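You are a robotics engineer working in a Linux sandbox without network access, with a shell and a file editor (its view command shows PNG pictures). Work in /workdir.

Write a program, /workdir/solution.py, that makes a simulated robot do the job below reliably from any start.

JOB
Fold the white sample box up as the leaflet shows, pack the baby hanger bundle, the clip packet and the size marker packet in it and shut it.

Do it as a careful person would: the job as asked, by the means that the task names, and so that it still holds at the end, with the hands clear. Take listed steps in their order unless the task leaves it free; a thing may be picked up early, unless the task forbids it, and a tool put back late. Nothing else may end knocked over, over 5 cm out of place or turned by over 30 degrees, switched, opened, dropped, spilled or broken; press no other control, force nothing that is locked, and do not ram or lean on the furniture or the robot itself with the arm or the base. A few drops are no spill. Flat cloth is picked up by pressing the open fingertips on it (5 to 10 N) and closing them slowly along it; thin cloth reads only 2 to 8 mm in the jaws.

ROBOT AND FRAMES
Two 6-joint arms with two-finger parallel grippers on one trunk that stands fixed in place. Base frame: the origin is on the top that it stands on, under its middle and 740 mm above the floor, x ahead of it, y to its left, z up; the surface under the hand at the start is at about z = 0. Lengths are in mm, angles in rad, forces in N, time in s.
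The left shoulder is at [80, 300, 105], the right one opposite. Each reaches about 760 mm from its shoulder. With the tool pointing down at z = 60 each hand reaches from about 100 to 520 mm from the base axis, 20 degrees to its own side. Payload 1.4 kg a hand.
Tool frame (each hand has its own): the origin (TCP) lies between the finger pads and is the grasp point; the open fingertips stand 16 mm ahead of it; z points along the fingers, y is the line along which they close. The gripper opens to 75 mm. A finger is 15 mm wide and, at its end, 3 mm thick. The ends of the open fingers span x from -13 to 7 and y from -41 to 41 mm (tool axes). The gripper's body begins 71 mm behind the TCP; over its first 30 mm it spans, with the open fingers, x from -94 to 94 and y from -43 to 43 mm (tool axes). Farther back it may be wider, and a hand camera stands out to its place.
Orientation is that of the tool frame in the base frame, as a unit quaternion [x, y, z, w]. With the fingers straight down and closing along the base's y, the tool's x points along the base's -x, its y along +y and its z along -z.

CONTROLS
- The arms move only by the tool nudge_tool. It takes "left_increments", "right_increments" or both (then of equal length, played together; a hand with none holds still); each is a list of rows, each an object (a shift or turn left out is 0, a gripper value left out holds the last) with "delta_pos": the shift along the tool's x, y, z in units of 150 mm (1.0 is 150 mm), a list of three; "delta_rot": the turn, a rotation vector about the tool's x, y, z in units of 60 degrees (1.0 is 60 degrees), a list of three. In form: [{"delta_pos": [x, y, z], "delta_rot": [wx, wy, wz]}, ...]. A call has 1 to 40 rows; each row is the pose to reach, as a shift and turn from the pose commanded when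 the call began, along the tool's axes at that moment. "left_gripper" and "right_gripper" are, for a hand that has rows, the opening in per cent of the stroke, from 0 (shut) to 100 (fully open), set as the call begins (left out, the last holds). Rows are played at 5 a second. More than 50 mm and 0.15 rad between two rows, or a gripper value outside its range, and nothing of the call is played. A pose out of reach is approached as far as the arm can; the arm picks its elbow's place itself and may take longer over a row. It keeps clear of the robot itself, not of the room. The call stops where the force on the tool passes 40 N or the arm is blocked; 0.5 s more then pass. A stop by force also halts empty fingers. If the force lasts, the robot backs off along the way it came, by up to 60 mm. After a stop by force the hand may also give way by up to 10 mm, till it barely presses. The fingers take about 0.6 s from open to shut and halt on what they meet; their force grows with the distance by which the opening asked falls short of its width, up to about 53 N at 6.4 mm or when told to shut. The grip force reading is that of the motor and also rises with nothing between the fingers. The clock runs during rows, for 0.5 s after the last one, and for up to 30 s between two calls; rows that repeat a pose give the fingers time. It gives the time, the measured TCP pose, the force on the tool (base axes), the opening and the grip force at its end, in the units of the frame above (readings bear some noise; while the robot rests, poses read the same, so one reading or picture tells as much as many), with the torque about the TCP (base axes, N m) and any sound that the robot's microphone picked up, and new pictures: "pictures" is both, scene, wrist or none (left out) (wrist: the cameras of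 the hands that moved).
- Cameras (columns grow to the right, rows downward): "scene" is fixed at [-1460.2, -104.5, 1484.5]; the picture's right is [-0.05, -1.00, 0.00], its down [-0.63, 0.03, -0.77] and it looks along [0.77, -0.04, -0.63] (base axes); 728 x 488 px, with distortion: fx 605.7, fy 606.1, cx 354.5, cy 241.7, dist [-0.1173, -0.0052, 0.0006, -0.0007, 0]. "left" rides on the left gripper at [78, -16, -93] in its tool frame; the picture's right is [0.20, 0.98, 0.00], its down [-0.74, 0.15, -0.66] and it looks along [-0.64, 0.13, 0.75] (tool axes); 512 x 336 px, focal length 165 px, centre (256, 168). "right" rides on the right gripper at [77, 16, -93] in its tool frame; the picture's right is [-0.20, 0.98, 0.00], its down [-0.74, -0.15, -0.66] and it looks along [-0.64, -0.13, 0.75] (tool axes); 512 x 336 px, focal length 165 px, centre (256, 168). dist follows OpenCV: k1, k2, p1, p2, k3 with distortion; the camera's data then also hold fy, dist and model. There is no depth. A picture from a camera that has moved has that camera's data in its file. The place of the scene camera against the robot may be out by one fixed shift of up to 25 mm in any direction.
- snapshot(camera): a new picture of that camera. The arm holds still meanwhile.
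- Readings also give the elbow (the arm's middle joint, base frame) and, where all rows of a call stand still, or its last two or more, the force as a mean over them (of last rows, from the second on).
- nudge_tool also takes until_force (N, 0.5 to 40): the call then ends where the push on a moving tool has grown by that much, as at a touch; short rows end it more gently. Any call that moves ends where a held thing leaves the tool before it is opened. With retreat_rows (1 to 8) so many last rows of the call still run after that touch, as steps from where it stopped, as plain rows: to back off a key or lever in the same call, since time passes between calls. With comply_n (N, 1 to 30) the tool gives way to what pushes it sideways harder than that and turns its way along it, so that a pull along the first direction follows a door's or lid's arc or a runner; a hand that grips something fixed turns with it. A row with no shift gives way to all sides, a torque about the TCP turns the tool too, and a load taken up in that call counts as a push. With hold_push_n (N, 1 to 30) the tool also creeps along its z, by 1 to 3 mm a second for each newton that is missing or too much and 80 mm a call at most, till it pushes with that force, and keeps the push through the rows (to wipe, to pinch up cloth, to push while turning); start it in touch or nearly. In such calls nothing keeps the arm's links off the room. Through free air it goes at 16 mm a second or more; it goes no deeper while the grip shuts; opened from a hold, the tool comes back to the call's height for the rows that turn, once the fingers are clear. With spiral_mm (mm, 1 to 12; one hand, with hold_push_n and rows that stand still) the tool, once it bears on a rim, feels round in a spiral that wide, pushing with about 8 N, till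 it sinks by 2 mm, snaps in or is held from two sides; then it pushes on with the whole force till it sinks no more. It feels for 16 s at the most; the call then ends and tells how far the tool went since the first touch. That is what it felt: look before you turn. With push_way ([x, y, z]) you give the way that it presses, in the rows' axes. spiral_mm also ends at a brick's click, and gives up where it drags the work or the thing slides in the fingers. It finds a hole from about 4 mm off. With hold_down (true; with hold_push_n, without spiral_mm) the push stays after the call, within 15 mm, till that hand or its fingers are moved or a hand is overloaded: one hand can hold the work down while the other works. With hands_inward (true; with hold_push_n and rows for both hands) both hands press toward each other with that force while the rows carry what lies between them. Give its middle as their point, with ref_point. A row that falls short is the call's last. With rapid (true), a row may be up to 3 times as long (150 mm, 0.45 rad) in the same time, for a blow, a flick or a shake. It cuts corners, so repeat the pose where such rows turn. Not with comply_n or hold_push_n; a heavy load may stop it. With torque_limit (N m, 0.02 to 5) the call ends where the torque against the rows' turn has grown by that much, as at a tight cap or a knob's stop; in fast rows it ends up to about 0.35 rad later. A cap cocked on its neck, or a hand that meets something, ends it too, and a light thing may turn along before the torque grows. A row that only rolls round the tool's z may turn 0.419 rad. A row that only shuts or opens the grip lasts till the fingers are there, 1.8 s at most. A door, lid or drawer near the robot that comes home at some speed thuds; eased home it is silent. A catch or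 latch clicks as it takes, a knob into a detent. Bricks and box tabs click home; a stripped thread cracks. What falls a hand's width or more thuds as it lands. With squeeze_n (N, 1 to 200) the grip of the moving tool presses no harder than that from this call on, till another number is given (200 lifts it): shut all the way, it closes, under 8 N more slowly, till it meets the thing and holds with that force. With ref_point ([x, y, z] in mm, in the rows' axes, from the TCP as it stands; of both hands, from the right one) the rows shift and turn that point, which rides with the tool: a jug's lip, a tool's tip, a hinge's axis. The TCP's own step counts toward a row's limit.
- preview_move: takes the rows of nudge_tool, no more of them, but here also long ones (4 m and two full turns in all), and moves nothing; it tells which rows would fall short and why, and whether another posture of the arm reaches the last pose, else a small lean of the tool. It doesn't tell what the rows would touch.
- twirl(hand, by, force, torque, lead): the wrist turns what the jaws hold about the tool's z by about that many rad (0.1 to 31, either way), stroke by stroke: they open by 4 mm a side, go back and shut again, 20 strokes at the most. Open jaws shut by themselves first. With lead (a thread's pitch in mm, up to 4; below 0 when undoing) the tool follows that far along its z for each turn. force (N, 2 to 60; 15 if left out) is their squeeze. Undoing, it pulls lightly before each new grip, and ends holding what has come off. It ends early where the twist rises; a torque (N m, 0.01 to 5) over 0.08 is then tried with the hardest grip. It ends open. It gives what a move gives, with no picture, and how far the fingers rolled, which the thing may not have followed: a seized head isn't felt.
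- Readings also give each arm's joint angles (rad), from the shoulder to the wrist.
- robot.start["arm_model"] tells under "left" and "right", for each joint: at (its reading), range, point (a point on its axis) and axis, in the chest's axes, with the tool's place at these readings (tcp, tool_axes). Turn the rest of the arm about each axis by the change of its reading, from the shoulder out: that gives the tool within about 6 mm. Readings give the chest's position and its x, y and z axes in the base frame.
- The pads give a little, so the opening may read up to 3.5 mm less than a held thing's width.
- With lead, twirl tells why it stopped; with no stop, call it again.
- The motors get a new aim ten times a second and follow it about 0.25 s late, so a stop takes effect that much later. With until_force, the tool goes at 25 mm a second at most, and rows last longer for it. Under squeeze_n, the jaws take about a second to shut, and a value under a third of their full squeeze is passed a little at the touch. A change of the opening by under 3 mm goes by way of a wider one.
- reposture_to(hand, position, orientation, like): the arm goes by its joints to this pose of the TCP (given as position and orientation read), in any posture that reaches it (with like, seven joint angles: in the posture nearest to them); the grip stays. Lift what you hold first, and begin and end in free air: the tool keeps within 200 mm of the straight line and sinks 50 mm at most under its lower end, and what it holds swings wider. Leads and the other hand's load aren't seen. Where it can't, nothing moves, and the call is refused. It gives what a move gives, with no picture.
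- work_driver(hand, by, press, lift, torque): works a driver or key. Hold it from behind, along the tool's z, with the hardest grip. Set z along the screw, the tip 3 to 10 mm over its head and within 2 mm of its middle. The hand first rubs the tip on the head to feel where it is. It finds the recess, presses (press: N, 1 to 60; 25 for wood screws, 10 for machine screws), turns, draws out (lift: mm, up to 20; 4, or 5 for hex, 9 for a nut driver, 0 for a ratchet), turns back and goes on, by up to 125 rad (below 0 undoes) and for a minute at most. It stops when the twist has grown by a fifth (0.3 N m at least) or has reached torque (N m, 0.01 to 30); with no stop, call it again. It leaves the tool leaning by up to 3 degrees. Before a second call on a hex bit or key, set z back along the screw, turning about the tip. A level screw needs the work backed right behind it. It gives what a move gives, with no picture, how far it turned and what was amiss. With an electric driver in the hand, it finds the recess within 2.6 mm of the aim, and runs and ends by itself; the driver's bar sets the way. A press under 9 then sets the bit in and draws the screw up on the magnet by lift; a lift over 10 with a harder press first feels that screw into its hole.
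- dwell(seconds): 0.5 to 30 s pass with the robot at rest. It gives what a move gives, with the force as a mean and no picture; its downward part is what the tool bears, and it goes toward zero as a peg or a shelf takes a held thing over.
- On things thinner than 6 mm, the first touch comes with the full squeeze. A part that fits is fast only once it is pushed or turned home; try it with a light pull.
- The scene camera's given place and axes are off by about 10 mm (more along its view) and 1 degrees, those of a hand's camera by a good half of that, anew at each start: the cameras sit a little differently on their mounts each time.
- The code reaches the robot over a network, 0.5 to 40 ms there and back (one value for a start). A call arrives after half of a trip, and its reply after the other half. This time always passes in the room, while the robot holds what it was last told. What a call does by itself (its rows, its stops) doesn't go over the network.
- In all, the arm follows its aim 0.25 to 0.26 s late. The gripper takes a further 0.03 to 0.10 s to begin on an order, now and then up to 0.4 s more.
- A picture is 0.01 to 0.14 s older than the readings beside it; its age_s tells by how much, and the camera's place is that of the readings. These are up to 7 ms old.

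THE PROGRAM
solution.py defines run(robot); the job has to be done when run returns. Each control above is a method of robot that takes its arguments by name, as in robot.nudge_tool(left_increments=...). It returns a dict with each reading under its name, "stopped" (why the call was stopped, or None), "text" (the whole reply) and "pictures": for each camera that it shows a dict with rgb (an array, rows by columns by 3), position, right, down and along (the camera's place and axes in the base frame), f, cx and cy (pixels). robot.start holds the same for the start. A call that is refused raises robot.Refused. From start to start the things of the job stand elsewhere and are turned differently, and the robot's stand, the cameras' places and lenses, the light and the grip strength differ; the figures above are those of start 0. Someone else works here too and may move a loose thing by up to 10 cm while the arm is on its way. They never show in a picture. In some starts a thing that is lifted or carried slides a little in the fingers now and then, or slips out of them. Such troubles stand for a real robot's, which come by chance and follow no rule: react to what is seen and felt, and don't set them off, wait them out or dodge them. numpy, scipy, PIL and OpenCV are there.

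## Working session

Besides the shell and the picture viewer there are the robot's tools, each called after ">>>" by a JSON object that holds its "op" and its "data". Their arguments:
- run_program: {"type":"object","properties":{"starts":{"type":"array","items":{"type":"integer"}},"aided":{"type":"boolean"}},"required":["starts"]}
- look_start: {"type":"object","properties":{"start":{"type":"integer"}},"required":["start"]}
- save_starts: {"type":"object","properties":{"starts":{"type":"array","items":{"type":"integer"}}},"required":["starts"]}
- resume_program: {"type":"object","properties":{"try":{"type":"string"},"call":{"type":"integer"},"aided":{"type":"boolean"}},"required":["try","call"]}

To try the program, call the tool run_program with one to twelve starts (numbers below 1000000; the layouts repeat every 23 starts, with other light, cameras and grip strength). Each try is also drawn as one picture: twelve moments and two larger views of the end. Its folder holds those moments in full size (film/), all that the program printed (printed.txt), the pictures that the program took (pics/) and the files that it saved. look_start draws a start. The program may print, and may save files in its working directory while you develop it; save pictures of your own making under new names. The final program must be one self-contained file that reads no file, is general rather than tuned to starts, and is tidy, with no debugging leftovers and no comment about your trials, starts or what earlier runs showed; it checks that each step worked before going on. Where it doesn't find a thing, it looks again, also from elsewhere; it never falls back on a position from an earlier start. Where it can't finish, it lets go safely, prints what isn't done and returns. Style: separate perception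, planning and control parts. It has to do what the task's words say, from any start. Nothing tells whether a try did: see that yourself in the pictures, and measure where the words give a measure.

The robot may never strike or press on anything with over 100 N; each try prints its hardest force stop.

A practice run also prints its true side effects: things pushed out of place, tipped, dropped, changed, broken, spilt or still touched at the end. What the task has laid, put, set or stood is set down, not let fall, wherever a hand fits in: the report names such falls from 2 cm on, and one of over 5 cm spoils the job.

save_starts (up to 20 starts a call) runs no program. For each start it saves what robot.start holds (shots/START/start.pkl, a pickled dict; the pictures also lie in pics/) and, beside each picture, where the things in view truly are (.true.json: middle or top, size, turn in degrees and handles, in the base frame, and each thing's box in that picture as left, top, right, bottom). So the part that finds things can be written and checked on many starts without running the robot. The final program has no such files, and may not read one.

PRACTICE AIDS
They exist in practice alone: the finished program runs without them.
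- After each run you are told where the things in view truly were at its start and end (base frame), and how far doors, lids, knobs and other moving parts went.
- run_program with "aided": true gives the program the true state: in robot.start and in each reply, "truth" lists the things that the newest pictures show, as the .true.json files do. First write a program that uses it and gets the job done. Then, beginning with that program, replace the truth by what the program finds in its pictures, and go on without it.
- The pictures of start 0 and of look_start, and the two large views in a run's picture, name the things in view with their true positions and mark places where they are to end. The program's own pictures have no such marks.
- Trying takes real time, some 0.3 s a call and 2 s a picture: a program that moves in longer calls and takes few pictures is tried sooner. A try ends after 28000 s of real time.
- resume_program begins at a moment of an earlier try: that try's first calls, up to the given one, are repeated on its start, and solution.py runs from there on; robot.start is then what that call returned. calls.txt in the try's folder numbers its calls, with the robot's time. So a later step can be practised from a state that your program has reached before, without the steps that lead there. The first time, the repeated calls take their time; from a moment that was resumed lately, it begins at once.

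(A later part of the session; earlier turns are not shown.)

```bash
cd /workdir && sed -n 1,520p src/c_planning.py
```

```text
# ======================================================================================
# Planning: clearance and free paths
# ======================================================================================

# Spheres (x, y, z, radius) round the gripper and round one finger, in tool axes.
BODY_SPHERES = np.array([(x, y, -88, 19) for x in (-76, -45, -14) for y in (-25, 25)]
                        + [(x, y, -77, 7) for x in (-88, -66, -44, -22, 0) for y in (-37, 37)]
                        + [(-45, 0, -115, 35), (-45, 0, -145, 35), (30, 0, -108, 20), (58, 0, -104, 20)], float)
CAMERA_SPHERE = {'left': (80, -16, -100, 24), 'right': (80, 16, -100, 24)}
FINGER_SPHERES = np.array([(2, 3, -15, 4), (-16, 3, -15, 4), (-34, 3, -15, 4), (-2, 8, -40, 8), (-28, 8, -40, 8),
                           (-54, 8, -40, 8), (-5, 12, -60, 12), (-38, 12, -60, 12), (-72, 12, -60, 12)], float)
POLE_SPHERES = np.array([(0, 0, 10, 55), (0, 0, 60, 40)] + [(-0.3 * z, 0, z, 32) for z in range(100, 600, 40)], float)
BASE_RADIUS, SHOULDER_RADIUS = 42.0, 95.0
ARM_MARGIN = np.array([0, 0, 0, 20.0])
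JOINT_LEVERS = np.array([400.0, 380.0, 330.0, 200.0, 160.0, 90.0])
# The middle four joints of postures with the hand drawn in: low, half up and high.
DRAWN_IN = np.radians([(-8, 110, 78, 0), (-25, 100, 80, 0), (-35, 85, 75, 0)])


def arm_spheres(hand, q, opening):
    """Centres and radii of spheres that cover an arm from its shoulder to near its fingertips."""
    points, axes, tool = chain(hand, q)
    fingers = FINGER_SPHERES + (0, opening / 2, 0, 0)
    on_tool = np.vstack([fingers, fingers * (1, -1, 1, 1), BODY_SPHERES, CAMERA_SPHERE[hand]])
    centres = [on_tool[:, :3] @ np.swapaxes(tool[..., :3, :3], -1, -2) + tool[..., None, :3, 3]]
    radii = [on_tool[:, 3]]
    shoulder, elbow, pitch, wrist = (points[..., k, None, :] for k in range(1, 5))
    forearm = elbow + 0.057 * (pitch - elbow) - 0.231 * np.cross(axes[..., 2, None, :], pitch - elbow)
    motor = wrist + 66 * axes[..., 4, None, :]
    for start, end, shares, radius in ((wrist, motor, (0, 0.5, 1), 38), (motor, pitch, (0.5, 1), 38),
                                       (pitch, forearm, (0.2, 0.4, 0.6, 0.8, 1), 34),
                                       (elbow, shoulder, (0, 0.2, 0.4, 0.6, 0.8), 38)):
        shares = np.array(shares, float)[:, None]
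        centres.append(start * (1 - shares) + end * shares)
        radii.append(np.full(len(shares), radius))
    return np.concatenate(centres, -2), np.concatenate(radii)


def segment_distance(points, start, end):
    way = end - start
    share = np.clip(((points - start) * way).sum(-1) / ((way * way).sum(-1) + 1e-9), 0, 1)
    return np.linalg.norm(points - start - share[..., None] * way, axis=-1)


def self_clearance(hand, q):
    """How far an arm stays outside the zones that the robot keeps free round its upper arm, its base and the trunk."""
    points, _, tool = chain(hand, q)
    marks = np.array([(*CAMERA_SPHERE[hand][:3], 72, 92), (-94, 0, -88, 124, 135), (0, 0, -88, 104, 115),
                      (0, 40, 0, 80, 92), (0, -40, 0, 80, 92)], float)
    places = marks[:, :3] @ np.swapaxes(tool[..., :3, :3], -1, -2) + tool[..., None, :3, 3]
    to_arm = segment_distance(places, points[..., None, 1, :], points[..., None, 2, :]) - marks[:, 3]
    to_base = segment_distance(places, ARM_BASE[hand] - 150 * Z, ARM_BASE[hand]) - marks[:, 4]
    to_trunk = segment_distance(np.zeros(2), points[..., 2:4, :2], points[..., 3:5, :2]).min(-1) - 108
    wrist = points[..., 4, :] - ARM_BASE[hand]
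    ahead = wrist[..., 0] * np.cos(q[..., 0]) + wrist[..., 1] * np.sin(q[..., 0]) - 60
    return np.min([to_arm.min(-1), to_base.min(-1), to_trunk, ahead, 3 * (156 - np.degrees(q[..., 2]))], 0)


def base_spheres(hand):
    return np.array([(*ARM_BASE[hand][:2], z, BASE_RADIUS) for z in (20, 60, 110)])


def standing_spheres(hand, q, opening):
    """Spheres round an arm that stands still; the robot also keeps the other arm away from between its fingers."""
    centres, radii = arm_spheres(hand, q, opening)
    return np.vstack([np.r_[tool_pose(hand, q)[:3, 3], 38.0], np.c_[centres, radii]])


def sphere_distance(points, spheres):
    distances = cdist(points.reshape(-1, 3), spheres[:, :3])
    distances -= spheres[:, 3]
    return distances.min(-1).reshape(points.shape[:-1])


def leaflet_distance(points, leaflet):
    if leaflet is None:
        return np.full(points.shape[:-1], 1e3)
    x, y, z = np.moveaxis((points - leaflet[:3, 3]) @ leaflet[:3, :3], -1, 0)
    face = z * sind(LEAFLET_LEAN) - (y + LEAFLET_DEPTH / 2) * cosd(LEAFLET_LEAN)
    return beyond(np.stack([np.abs(x) - LEAFLET_WIDTH / 2, np.maximum(face, y - LEAFLET_DEPTH / 2),
                            z - LEAFLET_HEIGHT], -1))


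def box_distance(points, box, touched=()):
    nearest = np.full(points.shape[:-1], 1e3)
    for (name, panel), frame in zip(PANELS.items(), [] if box is None else box.frames()):
        if name not in touched:
            nearest = np.minimum(nearest, panel.distance(frame, points))
    return nearest


class World:
    """What is known of the things on the table and of the arms."""

    def __init__(self):
        self.box = self.leaflet = None
        self.items = {}
        self.errors = dict.fromkeys(HANDS, USUAL_ERRORS)
        self.bodies = {}

    def distance(self, hand, points, box, touched=(), alone=False):
        """How far points of an arm are from the table, the leaflet, the box and the rest of the robot; if alone,
        only the shoulder of the other arm counts."""
        other = other_hand(hand)
        body = np.r_[ARM_BASE[other] + 45 * Z, SHOULDER_RADIUS] if alone else self.bodies[other] + ARM_MARGIN
        robot = np.vstack([POLE_SPHERES, base_spheres(other), body])
        return np.min([points[..., 2], sphere_distance(points, robot), leaflet_distance(points, self.leaflet),
                       box_distance(points, box, touched)], 0)

    def clearance(self, hand, q, opening, box, touched=(), alone=False):
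        centres, radii = arm_spheres(hand, q, opening)
        return (self.distance(hand, centres, box, touched, alone) - radii).min(-1)

    def room(self, hand, q, opening, load=()):
        """The clearance for travel, which also counts the fingertips and the points of a load (tool axes)."""
        tool = tool_pose(hand, q)
        points = np.array([FINGERTIP + (0, side * (opening / 2 + 1.5), 0) for side in (-1, 0, 1)] + list(load))
        points = points @ np.swapaxes(tool[..., :3, :3], -1, -2) + tool[..., None, :3, 3]
        tips = np.minimum(self.distance(hand, points, self.box) - 5, points[..., 2] - ITEM_HEIGHT).min(-1)
        if len(load):
            own = np.concatenate([segment_distance(points, *np.moveaxis(chain(hand, q)[0][..., None, 1:3, :], -2, 0)),
                                  sphere_distance(points, base_spheres(hand)) + 40], -1)
            tips = np.minimum(tips, own.min(-1) - 40)
        return np.min([tips, self.clearance(hand, q, opening, self.box), self_clearance(hand, q)], 0)

    def with_arm(self, hand, tool, margin):
        """The world as it will be with a shut hand at a pose, and its arm grown by a margin."""
        world = copy.copy(self)
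        world.bodies = self.bodies | {hand: standing_spheres(hand, joints_for(hand, tool), 0) + (0, 0, 0, margin)}
        return world

    def screens(self, hand=None, body=None):
        """Spheres round the parts of the robot that may stand in a picture; a hand's camera knows its own gripper."""
        bodies = self.bodies | ({hand: (self.bodies[hand] if body is None else body)[-10:]} if hand else {})
        return np.vstack([POLE_SPHERES, *map(base_spheres, HANDS), *bodies.values()])

    def item_points(self, name, place=None):
        return apply(self.items[name] if place is None else place, outline_points(ITEMS[name].shape))

    def ground_room(self, points, without=()):
        """How far points (in rows) stay from the leaflet, the trunk and the things on the table."""
        room = np.minimum(leaflet_distance(points, self.leaflet), sphere_distance(points, POLE_SPHERES[:2]))
        for name in set(self.items) - set(without):
            room = np.minimum(room, sphere_distance(points, np.insert(self.item_points(name), 3, 4.0, 1)))
        return room.min(-1)


def joint_line(hand, postures, shift_a_row=36.0, turn_a_row=7.0):
    """Rows along straight lines in joint space."""
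    rows = []
    for a, b in zip(postures, postures[1:]):
        tools = tool_pose(hand, np.linspace(a, b, 7))
        steps = np.array([gap(A, B) for A, B in zip(tools, tools[1:])]).max(0) * 6
        count = int(max(steps[0] / shift_a_row, steps[1] / turn_a_row, np.degrees(np.abs(b - a).max()) / 9)) + 1
        rows += list(np.linspace(a, b, count + 1)[1:])
    return np.array(rows)


def find_path(room, start, goal, wanted):
    """Postures from start to goal between which room(postures) stays large: a roadmap that is checked lazily."""
    ends = np.array([start, goal])
    at_ends = room(ends) - 2

    def free(q):
        away = np.linalg.norm((q[:, None] - ends) * JOINT_LEVERS, axis=-1)
        return room(q) >= np.minimum((at_ends + 0.1 * away).min(1), wanted)

    def leg_free(a, b):
        return free(np.linspace(a, b, int(np.linalg.norm((b - a) * JOINT_LEVERS) / 12) + 3)).all()

    if leg_free(start, goal):
        return [start, goal]
    random = np.random.default_rng(0)
    for count in (250, 800, 2000):
        shares = random.choice([0, 0, 0.2, 0.4, 0.6, 0.8, 1, 1], (count, 1))
        nodes = start * (1 - shares) + goal * shares
        drawn_in = DRAWN_IN[random.choice(len(DRAWN_IN), count)]
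        nodes[:, 1:5] += random.choice([0, 0.3, 0.6, 1], (count, 1)) * (drawn_in - nodes[:, 1:5])
        nodes += random.choice([10, 25, 50, 90], (count, 1)) / JOINT_LEVERS * random.normal(size=(count, 6))
        nodes = np.clip(nodes, JOINT_LOW + 0.08, JOINT_HIGH - 0.08)
        nodes = np.vstack([ends, nodes[free(nodes)]])
        tree = KDTree(nodes * JOINT_LEVERS)
        lengths, near = (each[:, 1:] for each in tree.query(tree.data, min(25, len(nodes))))
        graph = csr_matrix(((lengths * (1 + lengths / 400)).ravel(), near.ravel(), near.shape[1] * np.arange(len(nodes) + 1)))
        graph.resize(len(nodes), len(nodes))
        graph, good = graph.maximum(graph.T), set()
        for _ in range(60):
            before, route = dijkstra(graph, indices=1, return_predecessors=True)[1], [0]
            while before[route[-1]] >= 0:
                route.append(before[route[-1]])
            if route[-1] != 1:
                break
            for a, b in set(zip(route, route[1:])) - good:
                if leg_free(nodes[a], nodes[b]):
                    good.add((a, b))
                else:
                    graph[a, b] = graph[b, a] = np.inf
            if good.issuperset(zip(route, route[1:])):
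                path = [start]
                while len(route) > 1:
                    far = next(k for k in range(len(route) - 1, 0, -1) if k == 1 or leg_free(path[-1], nodes[route[k]]))
                    route = route[far:]
                    path.append(nodes[route[0]])
                return path
    return None


def free_path(world, hand, start, goal, opening, load=()):
    for wanted in (18.0, 6.0):
        path = find_path(lambda q: world.room(hand, q, opening, load), start, goal, wanted)
        if path:
            return joint_line(hand, path)
    raise Failure(f'no free path for the {hand} arm')


# ======================================================================================
# Planning: where to look from
# ======================================================================================

def pan_posture(hand, bearing):
    """A posture close to the arm's base from which its camera looks out over the table."""
    return joints_for(hand, flat_pose(*ARM_BASE[hand][:2], bearing) @ shift(250, 0, 140) @ DOWN)


def rest_posture(hand):
    return pan_posture(hand, 10 if hand == 'left' else -75)


def aimed_postures(view, focus, distances, freedom, seed):
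    """Random postures that have a point in the picture of a hand's camera; with more freedom, farther from its middle."""
    azimuth, elevation, distance, roll, nod, side = np.random.default_rng(seed).uniform(
        (0, 30 - 18 * freedom, distances[0], -180, -28, -22 - 16 * freedom),
        (360, 88, distances[1] + 80 * freedom, 180, 4 + 10 * freedom, 22 + 16 * freedom), (6000 + 9000 * freedom, 6)).T
    axes = Rotation.from_euler('ZX', np.c_[azimuth, -90 - elevation], degrees=True)
    cameras = np.tile(np.eye(4), (len(azimuth), 1, 1))
    cameras[:, :3, 3] = focus - distance[:, None] * axes.apply(Z)
    cameras[:, :3, :3] = (axes * Rotation.from_euler('ZXY', np.c_[roll, nod, side], degrees=True)).as_matrix()
    postures = joints_for(view.hand, cameras @ inverse(view.mount))
    return postures[joint_margin(postures) > 9]


def view_postures(world, view, focus, start, distances, count):
    """Free postures, near ones first, from which a hand's camera has a point in its picture."""
    found = np.zeros((0, 6))
    for freedom, least in ((0, 0), (1, 0), (1, -15)):
        if len(found) < (6 if least else count):
            postures = aimed_postures(view, focus, distances, freedom, count - least)
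            centres, radii = arm_spheres(view.hand, postures, STROKE)
            apart = (sphere_distance(centres, world.bodies[other_hand(view.hand)]) - radii)[:, :-3].min(-1)
            spare = np.minimum(world.room(view.hand, postures, STROKE) - 25, (apart - 70) / 2)
            found = np.vstack([found, postures[spare > least]])
    if not len(found):
        raise Failure(f'the {view.hand} hand cannot look there')
    order = np.argsort(travel_cost(found, start))
    return found[np.r_[order[:count // 2], order[count // 2::max(1, len(order) * 2 // count)]][:count]]


def steep_view(world, view, focus, start):
    """The posture from which a hand's camera tells best where a point on the table lies."""
    postures = view_postures(world, view, focus, start, (150, 450), 80)
    offsets = (tool_pose(view.hand, postures) @ view.mount)[:, :3, 3] - focus
    return postures[np.argmin((offsets ** 2).sum(1) / offsets[:, 2] / 200 + 0.5 * travel_cost(postures, start))]


def travel_cost(postures, start):
    return np.linalg.norm((postures - start) * JOINT_LEVERS, axis=-1) / 400


def view_gains(world, view, unknowns, postures):
    """For each posture: the information about the unknowns that a picture from there should give."""
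    readings = postures - joint_errors(view.hand, postures, world.errors[view.hand])
    return np.array([unknowns.gain(view.imagined(read, world.screens(view.hand, standing_spheres(view.hand, q, STROKE))),
                                   world.leaflet) for q, read in zip(postures, readings)])


def view_costs(postures, start, taken, travel_weight):
    """Far postures take time, and those near one already taken tell little that is new."""
    return travel_weight * travel_cost(postures, start) + sum(np.exp(-(travel_cost(postures, q) / 0.3) ** 2) for q in taken)


def best_view(information, gains, measures, costs):
    """The view that leaves the least doubt in some measures (rows of factors of the unknowns), for its cost."""
    doubts = np.einsum('ij,njk,ik->n', measures, np.linalg.inv(information + gains), measures)
    return np.argmin(np.log(doubts) + costs)


def tip_measures(view, postures, box):
    """How the place of the fingertips on the box, at some postures, depends on its place and the hand's errors."""
    rows = []
    for q in postures:
        errors = view.imagined(q, None).error_screws(np.eye(4)) * (np.arange(18) // 6 != 1)[:, None]
        motions = np.vstack([-frame_screws(box.place)[[3, 4, 2]], errors])
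        rows.append((np.cross(motions[:, :3], apply(tool_pose(view.hand, q), FINGERTIP)) + motions[:, 3:]).T)
    return np.vstack(rows)


# ======================================================================================
# Planning: choosing among ways to do an action
# ======================================================================================

POOR = 6.0


class Key(NamedTuple):
    """A pose that an action passes, the box at that time, the panels it may touch and its push (force, point)."""
    tool: np.ndarray
    opening: float
    box: Box
    touched: tuple = ()
    push: tuple = (np.zeros(3), FINGERTIP)


class Choice:
    """The options for one action of a hand; keys(option) gives the poses that it passes."""

    def __init__(self, hand, options, keys, dislike=lambda option: 0.0):
        self.hand, self.options = hand, list(options)
        table = [keys(option) for option in self.options]
        self.keys = table[0]
        self.tools = np.array([[key.tool for key in row] for row in table])
        self.pushes = np.array([[key.push for key in row] for row in table])
        self.dislikes = np.array([dislike(option) for option in self.options])

    def key_costs(self, world, motion=np.eye(4), alone=False):
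        """For each option and key: a cost for being near to joint limits and to obstacles, with all moved."""
        postures = joints_for(self.hand, inverse(base_error(self.hand, world.errors[self.hand])) @ motion @ self.tools)
        costs = np.where(joint_margin(postures) < -3, 1000.0, 0.0)
        for k, key in enumerate(self.keys):
            open_options = np.flatnonzero(costs[:, :k + 1].max(1) < 1000)
            q, (forces, points) = postures[open_options, k], np.moveaxis(self.pushes[open_options, k], 1, 0)
            commands = (q - joint_errors(self.hand, q, world.errors[self.hand])
                        + joint_give(self.hand, q, forces @ motion[:3, :3].T, points))
            clearance = world.clearance(self.hand, q, key.opening, key.box.moved(motion @ key.box.place), key.touched, alone)
            own = self_clearance(self.hand, np.array([commands, q])).min(0)
            shares = np.array([(joint_margin(commands) - 1) / 12, clearance / 16, own / 20])
            costs[open_options, k] = (np.maximum(0, 1 - shares) ** 2 + 4 * (shares < 0)).sum(0)
        return costs

    def best(self, world, motion=np.eye(4), alone=False, shunned=()):
        costs = self.key_costs(world, motion, alone).sum(1) + self.dislikes
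        if shunned:
            costs += [1.5 * shunned.count(repr(option)) for option in self.options]
        return costs.min(), self.options[costs.argmin()]

    def leaving_room(self, world, action, margin):
        """Each option's dislike grows by what an action of the other hand costs once this one stands at its last pose."""
        costs = self.key_costs(world, alone=True).sum(1) + self.dislikes
        added, least = np.full(len(costs), 500.0), action.best(world, alone=True)[0]
        for index in np.argsort(costs)[:16]:
            if costs[index] + least < min((costs + added).min() - 0.2, 1000):
                added[index] = action.best(world.with_arm(self.hand, self.tools[index, -1], margin))[0]
        self.dislikes = self.dislikes + np.minimum(added, 500.0)
        return self


def work_place(along, across, yaw):
    """A place in the strip of table that runs out from the trunk, past the right arm."""
    return turn(Z, -43) @ flat_pose(along, across, yaw + 43)


def base_room(points):
    """How far the raised ones among some points of the box stay from the right arm's base."""
    return np.min(sphere_distance(points, base_spheres('right')), where=points[:, 2] > 12, initial=1e3)


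def box_room(world, box, place, without=()):
    points = apply(place, outline_points(box.shape(), 20.0))
    return min(world.ground_room(points, without), base_room(points))


def lifting_cost(world, box, name):
    """How hard it is to lift a side where the box lies."""
    swept = np.vstack([apply(box.place, outline_points(box.folded({name: angle}).shape())) for angle in (20, 45, 70, 100, 130)])
    return stroke_choice(box, name).best(world)[0] + max(0.0, 20 - base_room(swept))


def choose_place(world, box, wanted, actions, without=()):
    """Where the box should lie for some actions: where it lies if that will do, else near the wanted place."""
    choices = actions(box.moved(wanted))

    def cost(place):
        motion, room = place @ inverse(wanted), box_room(world, box, place, without)
        return sum(choice.best(world, motion, alone=True)[0] for choice in choices) + max(0.0, 25 - room) / 5

    steps = [shift(x=20), shift(x=-20), shift(y=25), shift(y=-25), turn(Z, 7), turn(Z, -7)]
    best, least = wanted, cost(wanted)
    for _ in range(6):
        if least < 1.0:
            break
        costs = [cost(best @ step) + 0.3 for step in steps]
        if min(costs) >= least:
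            break
        best, least = best @ steps[np.argmin(costs)], min(costs) - 0.3
    return box.place if cost(box.place) < least + 1.0 else best


def box_route(world, box, goal, without=()):
    """Places along which the box can slide to a goal without meeting anything, bent aside if need be."""
    start, routes = box.place, []
    turning = wrap(yaw_of(goal) - yaw_of(start))
    shares = np.linspace(0, 1, int(max(gap(start, goal)[0] / 50, abs(turning) / 12)) + 3)
    enough = min(12.0, box_room(world, box, start, without), box_room(world, box, goal, without))
    for change in [turning] + [turning - 360 * np.sign(turning)] * int(abs(turning) > 120):
        for bend in (0, -20, 20, -40, 40, -60, 60):
            middles = (start[:3, 3] + shares[:, None] * (goal - start)[:3, 3]
                       + np.minimum(1, 2 * np.sin(np.pi * shares))[:, None] * work_place(0, bend, 0)[:3, 3])
            route = [flat_pose(*middle[:2], yaw_of(start) + change * share) for middle, share in zip(middles, shares)]
            room = min(box_room(world, box, place, without) for place in route)
            routes.append((max(0.0, enough - room) + abs(bend) / 20 + abs(change) / 100, route))
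    return min(routes, key=lambda each: each[0])[1][1:]


# ======================================================================================
# Planning: how the hand meets the box
# ======================================================================================

PALM = np.array([-90.0, 0.0, -71.0])
PRESS = 20.0
LEANS = (-30, -15, 0, 15, 30)
GRIP_PLACES = ({name: (-55, -28, 0, 28, 55) for name in SIDES + ('tuck',)} | {name: (-22, 0, 22) for name in WINGS}
               | {name: (-30, -15, 0, 15, 30) for name in FRONT})


class Style(NamedTuple):
    """How the jaws stand across a crease: how far along it, leaning along it, and which finger is the inner one."""
    along: float
    lean: float
    flip: int

    def tool(self, frame, y, z, tilt=0.0, opening=0.0):
        """The tool with its inner fingertip at (y, z) of a crease frame, tilted inward."""
        return (frame @ shift(self.along, y, z) @ turn(X, tilt) @ shift(y=opening / 2) @ turn(Y, self.lean)
                @ turn(Z, 180 * self.flip) @ DOWN @ shift(*-FINGERTIP))

    def stroking(self, crease, tilt, opening, y=-3.0):
        """The tool with its inner fingertip on the card beside a crease."""
        return self.tool(crease, y, CARD / 2, tilt, opening)

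    def holding(self, crease, angle, radius, lead=0.0):
        """The tool in line with a panel, its fingertips at a distance from the crease."""
        return self.tool(crease @ turn(X, angle - 90), -CARD / 2, radius, lead, CARD)

    def inner(self, opening):
        return FINGERTIP + (0, (1 if self.flip else -1) * opening / 2, 0)

    def outer(self, opening):
        return self.inner(-opening)

    def pressing(self, force, opening):
        return -force * Z, self.inner(opening)

    def dislike(self):
        return 0.01 * abs(self.lean) + 0.002 * abs(self.along)


def styles(name, leans=LEANS):
    return [Style(*each) for each in itertools.product(GRIP_PLACES[name], leans, (0, 1))]


def reaching(hand, point, pitch, roll=0.0):
    """The tool with its fingertips at a point, pitched outward from the arm's base."""
    bearing = np.degrees(np.arctan2(*(point - ARM_BASE[hand])[1::-1]))
    return shift(*point) @ turn(Z, bearing) @ turn(Y, -pitch) @ turn(Z, roll) @ DOWN @ shift(*-FINGERTIP)


def unrolled(box, name):
    """The box as it is once a fingertip presses by a panel's crease: the narrow wall top then lies flat."""
    if name != 'inner wall':
        return box
    return box.folded({'wall top': 0.0, name: box.angles['wall top'] + box.angles[name]})


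def stroke_choice(box, name):
    """One fingertip presses beside the crease, the other takes the panel's edge, and the hand rolls inward."""
    crease, length = box.crease(name), PANELS[name].length
    touched = FRONT if name in FRONT else (name,)
    return Choice('right', styles(name, (-10, 0, 10) if name in FRONT else LEANS), lambda style: [
        Key(style.stroking(crease, -3, 70), 70, box, touched, style.pressing(PRESS, 70)),
        *[Key(style.stroking(crease, tilt, length, y), length, box, touched, style.pressing(PRESS, length))
          for tilt, y in ((12, -3), (32, 0), (60, 0))],
        Key(style.holding(crease, 90, length + 15), 50, box, touched)], Style.dislike)


SIDE_OVER, SIDE_GRIP = 147.0, 30.0


def side_choice(box, name):
    crease = box.crease(name)
    return Choice('right', styles(name), lambda style: [
        Key(style.holding(crease, 72, 80), 44, box, (name,)), Key(style.holding(crease, 72, SIDE_GRIP), 44, box, (name,)),
        Key(style.holding(crease, SIDE_OVER, SIDE_GRIP, 4), 3, box.folded({name: SIDE_OVER}), (name,))], Style.dislike)


WING_OVER, WING_GRIP, WING_TILT = 162.0, 34.0, 46.0
WING_OPENING = (WING_GRIP * sind(WING_OVER) - 1.5 * cosd(WING_OVER) - 1.5) / sind(WING_TILT) - 3


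def wing_pressed(style, crease):
    """The inner fingertip stands on the lid, and the outer one holds the wing nearly flat above it."""
    y, z = apply(turn(X, WING_OVER), (0, WING_GRIP, -1.5))[1:]
    return style.tool(crease, y - WING_OPENING * cosd(WING_TILT), z - WING_OPENING * sind(WING_TILT), WING_TILT, WING_OPENING)


def wing_choice(box, name):
    crease = box.crease(name)
    return Choice('right', styles(name), lambda style: [
        Key(style.holding(crease, 72, 72), 44, box, (name,)), Key(style.holding(crease, 72, WING_GRIP), 44, box, (name,)),
        Key(wing_pressed(style, crease), WING_OPENING, box, (name,))], Style.dislike)


EAR_OVER = 150.0


class EarWay(NamedTuple):
    """The hand takes an ear from above, askew if the wrist needs that, and turns it as far as end."""
    lean: float
    flip: int
    askew: float
```

```bash
cd /workdir && sed -n '521,$p' src/c_planning.py; wc src/*
```

```text
    end: float

    def style(self, box, name, depth):
        up = np.sign(box.crease(name)[2, 0])
        return Style(up * (27 - depth), up * self.lean, self.flip)

    def slant_outward(self, box, name):
        """Whether the fingers' slanted edges point away from the ear's crease."""
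        crease = box.crease(name)
        return self.style(box, name, 0).holding(crease, 0, 30)[:3, 0] @ crease[:3, 1] < 0

    def tool(self, box, name, angle, depth=28.0, askew=0.0):
        radius = 32 if self.slant_outward(box, name) else 46
        return self.style(box, name, depth).holding(box.crease(name), angle, radius, askew)


def ear_rest(most):
    return 0.63 * most - 10


def ear_choice(box, name):
    """A hand that stands upright meets the side before the ear is far enough over."""
    now, touched = box.angles[name], (name, PANELS[name].parent)
    ends = [end for end in (EAR_OVER, 125, 110, 95, 80, 65) if ear_rest(end) > now + 10 or end == EAR_OVER]
    ways = [EarWay(*each) for each in itertools.product((48, 62, 76, 90, 105), (0, 1), (0, 12, 24), ends)]
    ways = [way for way in ways if way.end < 115 or way.lean < (100 if way.end < EAR_OVER or way.slant_outward(box, name) else 85)]
    return Choice('right', ways, lambda way: [
        Key(way.tool(box, name, now, -12, way.askew), 50, box, touched),
        Key(way.tool(box, name, now, 28, way.askew), 50, box, touched),
        *[Key(way.tool(box, name, angle), 3, box, touched) for angle in np.linspace(now + way.askew, way.end + 2, 5)[1:]],
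        Key(way.tool(box, name, max(ear_rest(way.end), now + way.askew), -12), 20, box, touched)],
        lambda way: (0.02 * (abs(way.lean - 70) + way.askew + EAR_OVER - way.end) + 0.5 * (way.end < EAR_OVER)
                     + (1.0 + 3 * (now > 68)) * (way.end == EAR_OVER and way.lean > 85)))


def ears_choices(box, names):
    """An ear may take two grips, so both where it starts and where it is half folded must be in reach."""
    return [ear_choice(each, name) for name in names for each in (box, box.folded({name: 40.0}))]


PIN_FORCE = 24.0


def pin_choice(box):
    """The left hand presses on the flat lid, so that the box stays where it is; well away from the right hand."""
    def keys(option):
        tool = reaching('left', apply(box.place, (*option[0], CARD)), option[1])
        return [Key(shift(z=30) @ tool, 0, box), Key(tool, 0, box, (), (-PIN_FORCE * Z, FINGERTIP))]

    def dislike(option):
        (x, y), pitch = option
        return 0.005 * pitch + 0.002 * abs(x) + 0.004 * abs(y - (310 if box.locked else 240))

    spots = itertools.product((0, 45, 85), (290, 310, 345) if box.locked else (185, 215, 240, 280, 310))
    return Choice('left', itertools.product(spots, (0, 15, 25, 35)), keys, dislike)


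def behind_inner_wall(box):
    """Where the inner fingertip is, from the front wall's crease, when the outer one just clears the inner wall."""
    edge = apply(inverse(box.crease('front wall')) @ box.panel('inner wall'), (0, PANELS['inner wall'].length, 0))
    return max(25.0, edge[1] + 12 - STROKE)


def break_choice(box):
    """As a stroke, for the front wall: the outer finger takes it behind the upright inner wall."""
    crease = box.crease('front wall')
    return Choice('right', styles('front wall', (-10, 0, 10)), lambda style: [
        Key(style.tool(crease, behind_inner_wall(box), 70, 0, 75), 75, box, FRONT),
        *[Key(style.stroking(crease, tilt, width), width, box, FRONT, style.pressing(PRESS + 1, width))
          for tilt, width in ((0, 75), (25, 68), (42, 68))]],
        Style.dislike)


def holding_front(style, box, front, total, radius=24.0):
    """The tool on the inner wall, with the front wall at one angle and the inner wall's slope at another."""
    crease = box.folded({'front wall': front}).crease('inner wall')
    return style.holding(crease, total - front - box.angles['wall top'], radius)


def front_raising(box):
    return np.linspace((box.angles['front wall'], max(95.0, sum(box.angles[name] for name in FRONT))), (90, 142), 6)


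def front_choice(box):
    steps = front_raising(box)
    return Choice('right', styles('front wall', (-10, 0, 10)), lambda style: [
        Key(holding_front(style, box, *steps[0], 62), 55, box, FRONT),
        *[Key(holding_front(style, box, *step), 3, box, FRONT) for step in steps[::2]],
        Key(holding_front(style, box, *steps[-1]), 3, box, FRONT),
        Key(holding_front(style, box, 48, 112, 62), 24, box, FRONT)], Style.dislike)


DOUBLE_WALL = 9.8
LATCHED = dict.fromkeys(FRONT + FRONT_EARS + SIDES, 89.5)


def rolling(box):
    """Where the inner fingertip goes to roll the inner wall over, as (y, z, tilt, opening) at the front wall's crease.
    It pushes that wall, unless it already hangs inward; then the outer finger first stands the front wall up."""
    crease, angles, path = box.crease('front wall'), np.array([box.angles[name] for name in FRONT]), []
    if angles.sum() > 150:
        for front, off in [(angles[0], 14)] + [(front, 0) for front in np.linspace(angles[0], 91, 4)]:
            y, z = apply(turn(X, front), (0, PANELS['front wall'].length, -CARD / 2))[1:]
            path.append((y + off - 2 - STROKE * cosd(12), z - 12 + STROKE * sind(12), -12, STROKE))
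        path += [(-56, 64, -15, 60), (-45, 61, -15, 48), (-37, 55, -10, 39)]
    else:
        steps = [(*angles, 17, 0, 18)]
        steps += [(front, angles[1] + k / 2, min(angles[2] + 4 * k, 78), 17 + k, -k, 1.5)
                  for k, front in enumerate(np.linspace(angles[0], 90, 6)[1:], 1)]
        steps += [(90, 12, 78, 25, -5, 1.5), (90, 13, 93, 28, -5, 1.5), (90, 15, 105, 31, -5, 1.5)]
        for *state, along, tilt, off in steps:
            y, z = apply(inverse(crease) @ box.folded(dict(zip(FRONT, state))).panel('inner wall'), (0, along, -off))[1:]
            path.append((y + 3 * max(0.0, sind(sum(state))), z, tilt, 50))
    return path + [(-29.5, 48, -4, 31), (-24.5, 41, -3, 26), (-19.5, 35, -2, 21), (-14.5, 30, -1, 16), (-8.5, 27, 0, 10)]


def straddling(style, box, opening, height, palm=0.0):
    """The outer finger against the front wall; with palm = 1 the hand leans so that its body meets the wall's top."""
    side = -1 if style.flip else 1
    leaned = Style(-side * 35 * palm, style.lean + palm * (side * 24 - style.lean), style.flip)
    return leaned.tool(box.crease('front wall'), 1.5 - opening, height, 0, opening)


def roll_choice(box):
    return Choice('right', [Style(0, lean, flip) for lean in (-10, 0, 10) for flip in (0, 1)], lambda style: [
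        *[Key(style.tool(box.crease('front wall'), *step), step[-1], box, FRONT) for step in rolling(box)[::3]],
        Key(straddling(style, box, 10, 18, 1), 10, box, FRONT + FRONT_EARS + SIDES, (-30 * Z, PALM - 70 * X))], Style.dislike)


def sides_choices(box):
    upright = box.folded(dict.fromkeys(SIDES, 86.0))
    return ([stroke_choice(box, name) for name in SIDES if box.angles[name] < 45]
            + [side_choice(upright, name) for name in SIDES] + [pin_choice(upright)])


def front_choices(box):
    """The actions that make the front of the box, each with the box as it will be by then."""
    creased = box.folded({'inner wall': 60.0, 'wall top': 8.0})
    eared = creased.folded(dict.fromkeys(FRONT_EARS, 84.0))
    return [stroke_choice(box, 'inner wall'), pin_choice(box), *ears_choices(creased, FRONT_EARS), break_choice(eared),
            front_choice(eared.folded({'front wall': 20.0})), roll_choice(eared.folded({'front wall': 47.0}))]


def wall_tool(style, box, name, radius=34.0):
    return style.holding(box.crease(name), max(box.angles[name], 72.0), radius)


def wall_choice(box, name, later):
    """The hand takes a wall and follows it through later states of the box."""
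    touched = (name,)
    return Choice('right', styles(name, (-45, *LEANS, 45)), lambda style: [
        Key(wall_tool(style, box, name, 78), 36, box, touched),
        *[Key(wall_tool(style, each, name, radius), 24, each, touched) for each in [box] + later for radius in (34, 70)]],
        Style.dislike)


def plan_carry(world, box, route):
    """The wall, the style and the part of a route through which one grip can slide the box."""
    plans = []
    for name in SIDES:
        if box.angles[name] > 45:
            choice = wall_choice(box, name, [box.moved(place) for place in route])
            costs = np.maximum.accumulate(choice.key_costs(world), 1)[:, 4::2] + choice.dislikes[:, None]
            costs += 3.0 * np.arange(len(route))[::-1] ** 0.5
            option, last = np.unravel_index(costs.argmin(), costs.shape)
            plans.append((costs.min(), name, choice.options[option], route[:last + 1]))
    if not plans or min(plans)[0] >= 1000:
        raise Failure('no wall of the box can be gripped')
    return min(plans)[1:]


# ======================================================================================
# Planning: shutting the lid
# ======================================================================================

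# How far the lid has swung when the left fingers first bear it, when it is first raised and when it then rests; when
# they slide down to its hinge, before and after the tuck is bent, when it hangs too low for that, when the tuck is
# inside, and when it counts as shut.
SWING_UNDER, SWING_RAISED, SWING_REST = 8.0, 84.0, 30.0
SWING_OVER, SWING_BEND, SWING_BENT, SWING_LOW, SWING_IN, SWING_SHUT = 138.0, 149.0, 155.0, 157.0, 168.0, 173.0
TUCK_BENT = 110.0


class LidWay(NamedTuple):
    """The shut left fingers on the back of the lid, pointing forward over the box and downward."""
    along: float
    yaw: float
    roll: float
    pitches: tuple

    def tool(self, box, swing, off=0.0):
        """With off, the fingertips are drawn back that far from under the lid."""
        box, pitch = box.swung(swing), np.interp(swing, (SWING_REST, SWING_OVER), self.pitches)
        x, y, z = apply(box.panel('lid'), (self.along, PANELS['lid'].length - 28 + off, -CARD / 2 - 0.3 * off))
        return (pose(box.place[:3, :3], (x, y, max(z, 27.0))) @ turn(Z, self.yaw) @ turn(X, pitch - 90)
                @ turn(Z, self.roll - 90) @ DOWN @ shift(*-FINGERTIP))

    def ready(self, box):
        """Where the fingers wait: beyond the edge of a lying lid, or behind a raised one."""
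        return self.tool(box, swing_under(box), np.interp(box.swing, (14, 26), (70, 0)))

    @property
    def style(self):
        """How the hand stands once it has slid down to the hinge."""
        return Style(self.along - 15, 0, int(self.roll < 0))


def swing_under(box):
    """The swing at which the left fingers pass safely under the lid's edge."""
    return max(0.85 * box.swing - 10, SWING_UNDER)


ASTRIDE_OPENING, HINGE_GAP = 58.0, 6.0
HINGE_FORCES, HINGE_MOMENT = (4.5, 8.0), 80.0


def astride(style, box, tilt=0.0, opening=ASTRIDE_OPENING):
    """The left fingertips on the back of the lid, the outer one by its hinge. A tilt lifts one of them."""
    height = CARD / 2 + ASTRIDE_OPENING * sind(max(0.0, -tilt))
    return style.tool(box.panel('lid') @ turn(X, 180), -ASTRIDE_OPENING - HINGE_GAP, height, tilt, opening)


def sliding_down(way, box):
    """The poses in which the shut left fingers slide from the lid's far end toward its hinge."""
    return [between(way.tool(box, box.swing), astride(way.style, box, 3, 0), share) for share in (0.3, 0.6, 0.85, 1)]


def hinge_push(style, box, force=max(HINGE_FORCES)):
    """Down on the hinge, and forward against the spring of the back wall."""
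    return -force * Z - 2.6 * box.place[:3, 1], style.outer(ASTRIDE_OPENING)


def astride_keys(style, box):
    over, bend, touched = box.swung(SWING_OVER), box.swung(SWING_BEND), ('lid', 'back wall') + BACK_EARS
    return [Key(astride(style, over, SWING_BEND - SWING_OVER), ASTRIDE_OPENING, over, touched),
            Key(astride(style, bend), ASTRIDE_OPENING, bend, touched, hinge_push(style, box))]


def lid_choice(box, last):
    ways = itertools.product((30, 45, 60, 75), (15, 0, -15), (-100, -80, 80, 100), ((15, 10), (15, 25), (25, 25), (30, 35)))
    first, over, lid = swing_under(box), box.swung(SWING_OVER), ('lid', 'tuck') + WINGS

    def keys(way):
        swinging = [Key(way.ready(box), 0, box, lid)] + [Key(way.tool(box, swing), 0, box.swung(swing), lid)
                                                         for swing in np.linspace(first, last, 5)]
        if last < SWING_OVER:
            return swinging
        return swinging + [Key(sliding_down(way, over)[-1], 0, over, lid)] + astride_keys(way.style, box)

    return Choice('left', [LidWay(*each) for each in ways], keys,
                  lambda way: 0.01 * abs(way.yaw) + 0.003 * abs(way.along - 45) + 0.01 * abs(way.pitches[1] - 30))


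def hinge_swings(box):
    """The states of a box whose lid is bent already, while its back wall is pushed upright."""
    box = box.folded({'lid': SWING_OVER - 90}).swung(np.clip(box.swing - 20, 99, SWING_OVER - 20))
    return [box.swung(swing) for swing in np.linspace(box.swing, SWING_OVER, 6)]


def hinge_choice(box):
    steps = hinge_swings(box)
    return Choice('left', [Style(*each) for each in itertools.product((15, 45), LEANS, (0, 1))], lambda style: [
        *[Key(astride(style, each, -6), ASTRIDE_OPENING, each, ('lid', 'back wall')) for each in steps],
        *astride_keys(style, steps[0])], Style.dislike)


def tipped(box, angle=15.0):
    """The box tipped forward about its front edge, which lifts the lid off the table."""
    edge = box.crease('front wall')
    return box.moved(edge @ turn(X, -angle) @ inverse(edge) @ box.place)


def tipping_choice(box):
    """The right hand grips a side and tips the box."""
    return Choice('right', [(name, style) for name in SIDES for style in styles(name)], lambda option: [
        Key(wall_tool(option[1], each, option[0], radius), opening, each, SIDES)
        for each, radius, opening in ((box, 95, 36), (box, 34, 36), (tipped(box), 34, 3))],
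        lambda option: 0.01 * abs(option[1].lean) + 0.004 * abs(option[1].along))


def floor_tool(box, option):
    return reaching('right', apply(box.place, (*option[0], CARD)), *option[1:])


def floor_press_choice(box):
    """The right hand presses on the floor while the lid is first raised."""
    options = itertools.product(itertools.product((-55, -25), (-20, -40)), (-10, 0, 15), (0, 60, -60))
    return Choice('right', options, lambda option: [
        Key(shift(z=80) @ floor_tool(box, option), 0, box),
        Key(floor_tool(box, option), 0, box.swung(SWING_RAISED), (), (-PRESS * Z, FINGERTIP))])


def raising_choices(box):
    return [tipping_choice(box), floor_press_choice(box), lid_choice(box, SWING_RAISED)]


def stop_tool(style, box, off=0.0):
    """The shut fingers stand before the front wall as a stop, and lean away from the lid's path."""
    return style.tool(box.crease('front wall'), 4 + off, 18 + off / 2, -38)


def stop_choice(box):
    return Choice('right', [Style(*each) for each in itertools.product((-40, -60), LEANS, (0, 1))], lambda style: [
        Key(stop_tool(style, box, off), 0, box.swung(SWING_OVER), FRONT + FRONT_EARS) for off in (0, 40)], Style.dislike)


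TUCK_OPENING, TUCK_TOUCH = 50.0, 34.0


def tuck_tool(style, box, off=0.0):
    """The pad of the outer finger on the tuck's outer face, and the inner finger just above the lid."""
    frame, tilt = box.crease('front wall'), np.interp(box.swing + box.angles['tuck'], (210, 255), (-12, -24))
    y, z = apply(inverse(frame) @ box.panel('tuck'), (0, TUCK_TOUCH, -CARD / 2 - off))[1:]
    return style.tool(frame, y - TUCK_OPENING * cosd(tilt), max(z, 65.0) - TUCK_OPENING * sind(tilt), tilt, TUCK_OPENING)


def tucking(box):
    """The states of the box while the tuck is pushed back, and then while the lid sinks with the tuck behind the wall."""
    swings = np.linspace(box.swing, SWING_BENT, 5)
    steps = [*zip(np.linspace(box.angles['tuck'], TUCK_BENT, 5), swings), (TUCK_BENT - 3, 162.0), (TUCK_BENT - 7, SWING_IN)]
    return [box.folded({'tuck': angle}).swung(swing) for angle, swing in steps]


def lid_pressed(style, box, swing):
    """The inner fingertip on the lid, and the outer one above the top of the front wall."""
    frame = box.crease('front wall')
    y, z = apply(inverse(frame) @ box.swung(swing).panel('lid'), (0, PANELS['lid'].length - 43, -CARD / 2))[1:]
    return style.tool(frame, y, z, 1 - 2 * (180 - swing), TUCK_OPENING)


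def tuck_choice(box):
    steps, shut = tucking(box.swung(SWING_BEND)), box.folded({'tuck': 90.0}).swung(180)
    return Choice('right', [Style(*each) for each in itertools.product((0, -20), (-20, -10, 0, 10, 20), (0, 1))], lambda style: [
        *[Key(tuck_tool(style, each, off), TUCK_OPENING, each, ('tuck', 'lid') + FRONT)
          for each, off in [(steps[0], 20)] + [(each, 0) for each in steps[::2]]],
        Key(lid_pressed(style, box, 180), TUCK_OPENING, shut, (), (-14 * Z, FINGERTIP))], Style.dislike)


def closing_choices(box):
    return [stop_choice(box), hinge_choice(box) if box.lid_bent else lid_choice(box, SWING_OVER), tuck_choice(box)]


# ======================================================================================
# Planning: the things to pack
# ======================================================================================

PACKED = {'baby hanger bundle': [flat_pose(0, 21, 0)],
          'clip packet': [flat_pose(56, -27, yaw) for yaw in (90, -90)],
          'size marker packet': [flat_pose(-56, -27, yaw) for yaw in (90, -90)]}
HOVER = 78.0


def packed_places(box, name):
    return [box.place @ shift(z=CARD) @ place for place in PACKED[name]]


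def item_tool(hand, style, name, place, height=0.0):
    """The tool at a height above its grip on a thing. Far out it rises only if it is also pitched outward."""
    tool = style.tool(place @ shift(y=ITEMS[name].grip_y), 0, 2.5 + height)
    tip = apply(tool, FINGERTIP)
    outward = (tip - ARM_BASE[hand]) * (1, 1, 0)
    pitch = np.clip((np.linalg.norm(outward) - 420) / 5, 0, 15) * height / HOVER
    return turn(np.cross(outward, Z), pitch, tip) @ tool


def item_opening(name):
    return min(STROKE, ITEMS[name].width + 28)


def transfer_choice(world, hand, name, start, targets, dislikes=None):
    """The hand takes a thing at one place, by its middle or else near an end, and sets it down at one of the targets."""
    dislikes = np.zeros(len(targets)) if dislikes is None else dislikes
    width, end = ITEMS[name].width, round(0.6 * outline_points(ITEMS[name].shape)[:, 0].max())
    grips = [Style(along, -lean if flip else lean, flip)
             for along in (0, -end, end) for lean in (-38, -25, -12, 0, 12, 25) for flip in (0, 1)]
    return Choice(hand, itertools.product(grips, range(len(targets))), lambda option: [
        Key(item_tool(hand, option[0], name, place, height), opening, world.box)
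        for place, opening in ((start, item_opening(name)), (targets[option[1]], width + 10))
        for height in (HOVER, 0)], lambda option: option[0].dislike() + 3 * bool(option[0].along) + dislikes[option[1]])


def packing_cost(world, name, start, box):
    """How hard it is for the right hand to bring a thing from a place into a box."""
    world = copy.copy(world)
    world.box = box
    return transfer_choice(world, 'right', name, start, packed_places(box, name)).best(world, alone=True)[0]


def parking_places(world, sights, name, boxes, centre, packing_box):
    """For each turn of a thing the best spots, and their costs: on bare table, clear of the other things and of the
    given boxes, each with its margin, and such that it can be packed from there."""
    cells = np.moveaxis(np.mgrid[-36:37, -36:37, 0:1], 0, -1).reshape(73, 73, 3)
    points = (centre[:3, 3] + 10 * cells + Z).reshape(-1, 3)
    room = np.min([world.ground_room(points[:, None], [name]) - 25, leaflet_distance(points, world.leaflet) - 50]
                  + [sphere_distance(points, base_spheres(hand)) - 80 for hand in HANDS]
                  + [box_distance(points, box) - margin for box, margin in boxes], 0)
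    tight, unseen = np.maximum(0, 15 - room) / 5, 1 - table_share(sights, points[:, None] - Z)
    middles, spots = np.flatnonzero(np.abs(cells).max(-1) <= 25), []
    for yaw in range(0, 360, 30):
        outline = apply(turn(Z, yaw), outline_points(ITEMS[name].shape))
        under = middles[:, None] + np.unique(np.round(outline / 10).astype(int) @ (73, 1, 0))
        grips, base = (points[middles] + apply(turn(Z, yaw), ITEMS[name].grip_y * Y))[:, :2], ARM_BASE['right'][:2]
        costs = (np.linalg.norm(points[middles] - centre[:3, 3], axis=1) / 100 + tight[under].max(1) + 4 * unseen[under].mean(1)
                 + np.maximum(0, np.linalg.norm(grips - base, axis=1) - 440) ** 2 / 300
                 + np.maximum(0, 150 - segment_distance(np.zeros(2), base, grips)) / 15
                 + np.maximum(0, 175 - np.linalg.norm(grips, axis=1)) / 20)
        for _ in range(2):
            place = flat_pose(*points[middles[costs.argmin()], :2], yaw)
            spots.append((place, costs.min() + min(packing_cost(world, name, place, packing_box), 2 * POOR) / 3))
            costs[np.linalg.norm(points[middles] - place[:3, 3], axis=1) < 35] = np.inf
    places, costs = zip(*spots)
    return places, np.array(costs) - min(costs)


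def drag_choice(world, hand, name):
    """The shut fingers slide a thing that cannot be gripped where it lies: by an edge, or from within its frame."""
    start, points, item = world.items[name], world.item_points(name), ITEMS[name]
    half = np.abs(outline_points(item.shape)).max(0)
    drags = [(apply(start, (side * (half + 12) if item.solid else item.grip_y / 2 * Y) + 8 * Z),
              -length * apply(turn(Z, angle), start[:3, :3] @ side))
             for side in (X, -X, Y, -Y) for length in (35, 60, 90, 130) for angle in (0, 25, -25)]

    def outcome(way):
        swept, end = points + np.linspace(0.3, 1, 5)[:, None, None] * way, start[:3, 3] + way
        room = min(world.ground_room(swept, [name]).min(), box_distance(swept, world.box).min())
        reach = np.linalg.norm((end - ARM_BASE[hand])[:2])
        return 1000 * (room < 5) + max(0.0, 40 - room) / 15 + max(0.0, reach - 480, 240 - reach, 220 - np.linalg.norm(end)) / 25

    costs = [outcome(way) for _, way in drags]
    options = [(costs[index], *drags[index], pitch, roll)
               for index in np.argsort(costs)[:20] for pitch in (5, 20, 32, 44, 52, 60) for roll in (0, 60, -60, 95, -95)]
    return Choice(hand, options, lambda option: [
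        Key(reaching(hand, option[1] + step, *option[3:]), 0, world.box) for step in (45 * Z, 0 * Z, option[2])],
        lambda option: option[0] + 0.01 * (option[3] + abs(option[4]) / 2))
   413   2167  16759 src/a_geometry.py
   563   3763  31844 src/b_perception.py
   954   6151  49289 src/c_planning.py
   213   1097  10011 src/d_control.py
   167    989   9368 src/e_looking.py
   478   2748  26215 src/f_skills.py
   243   1068  11066 src/g_job.py
  3031  17983 154552 total
```

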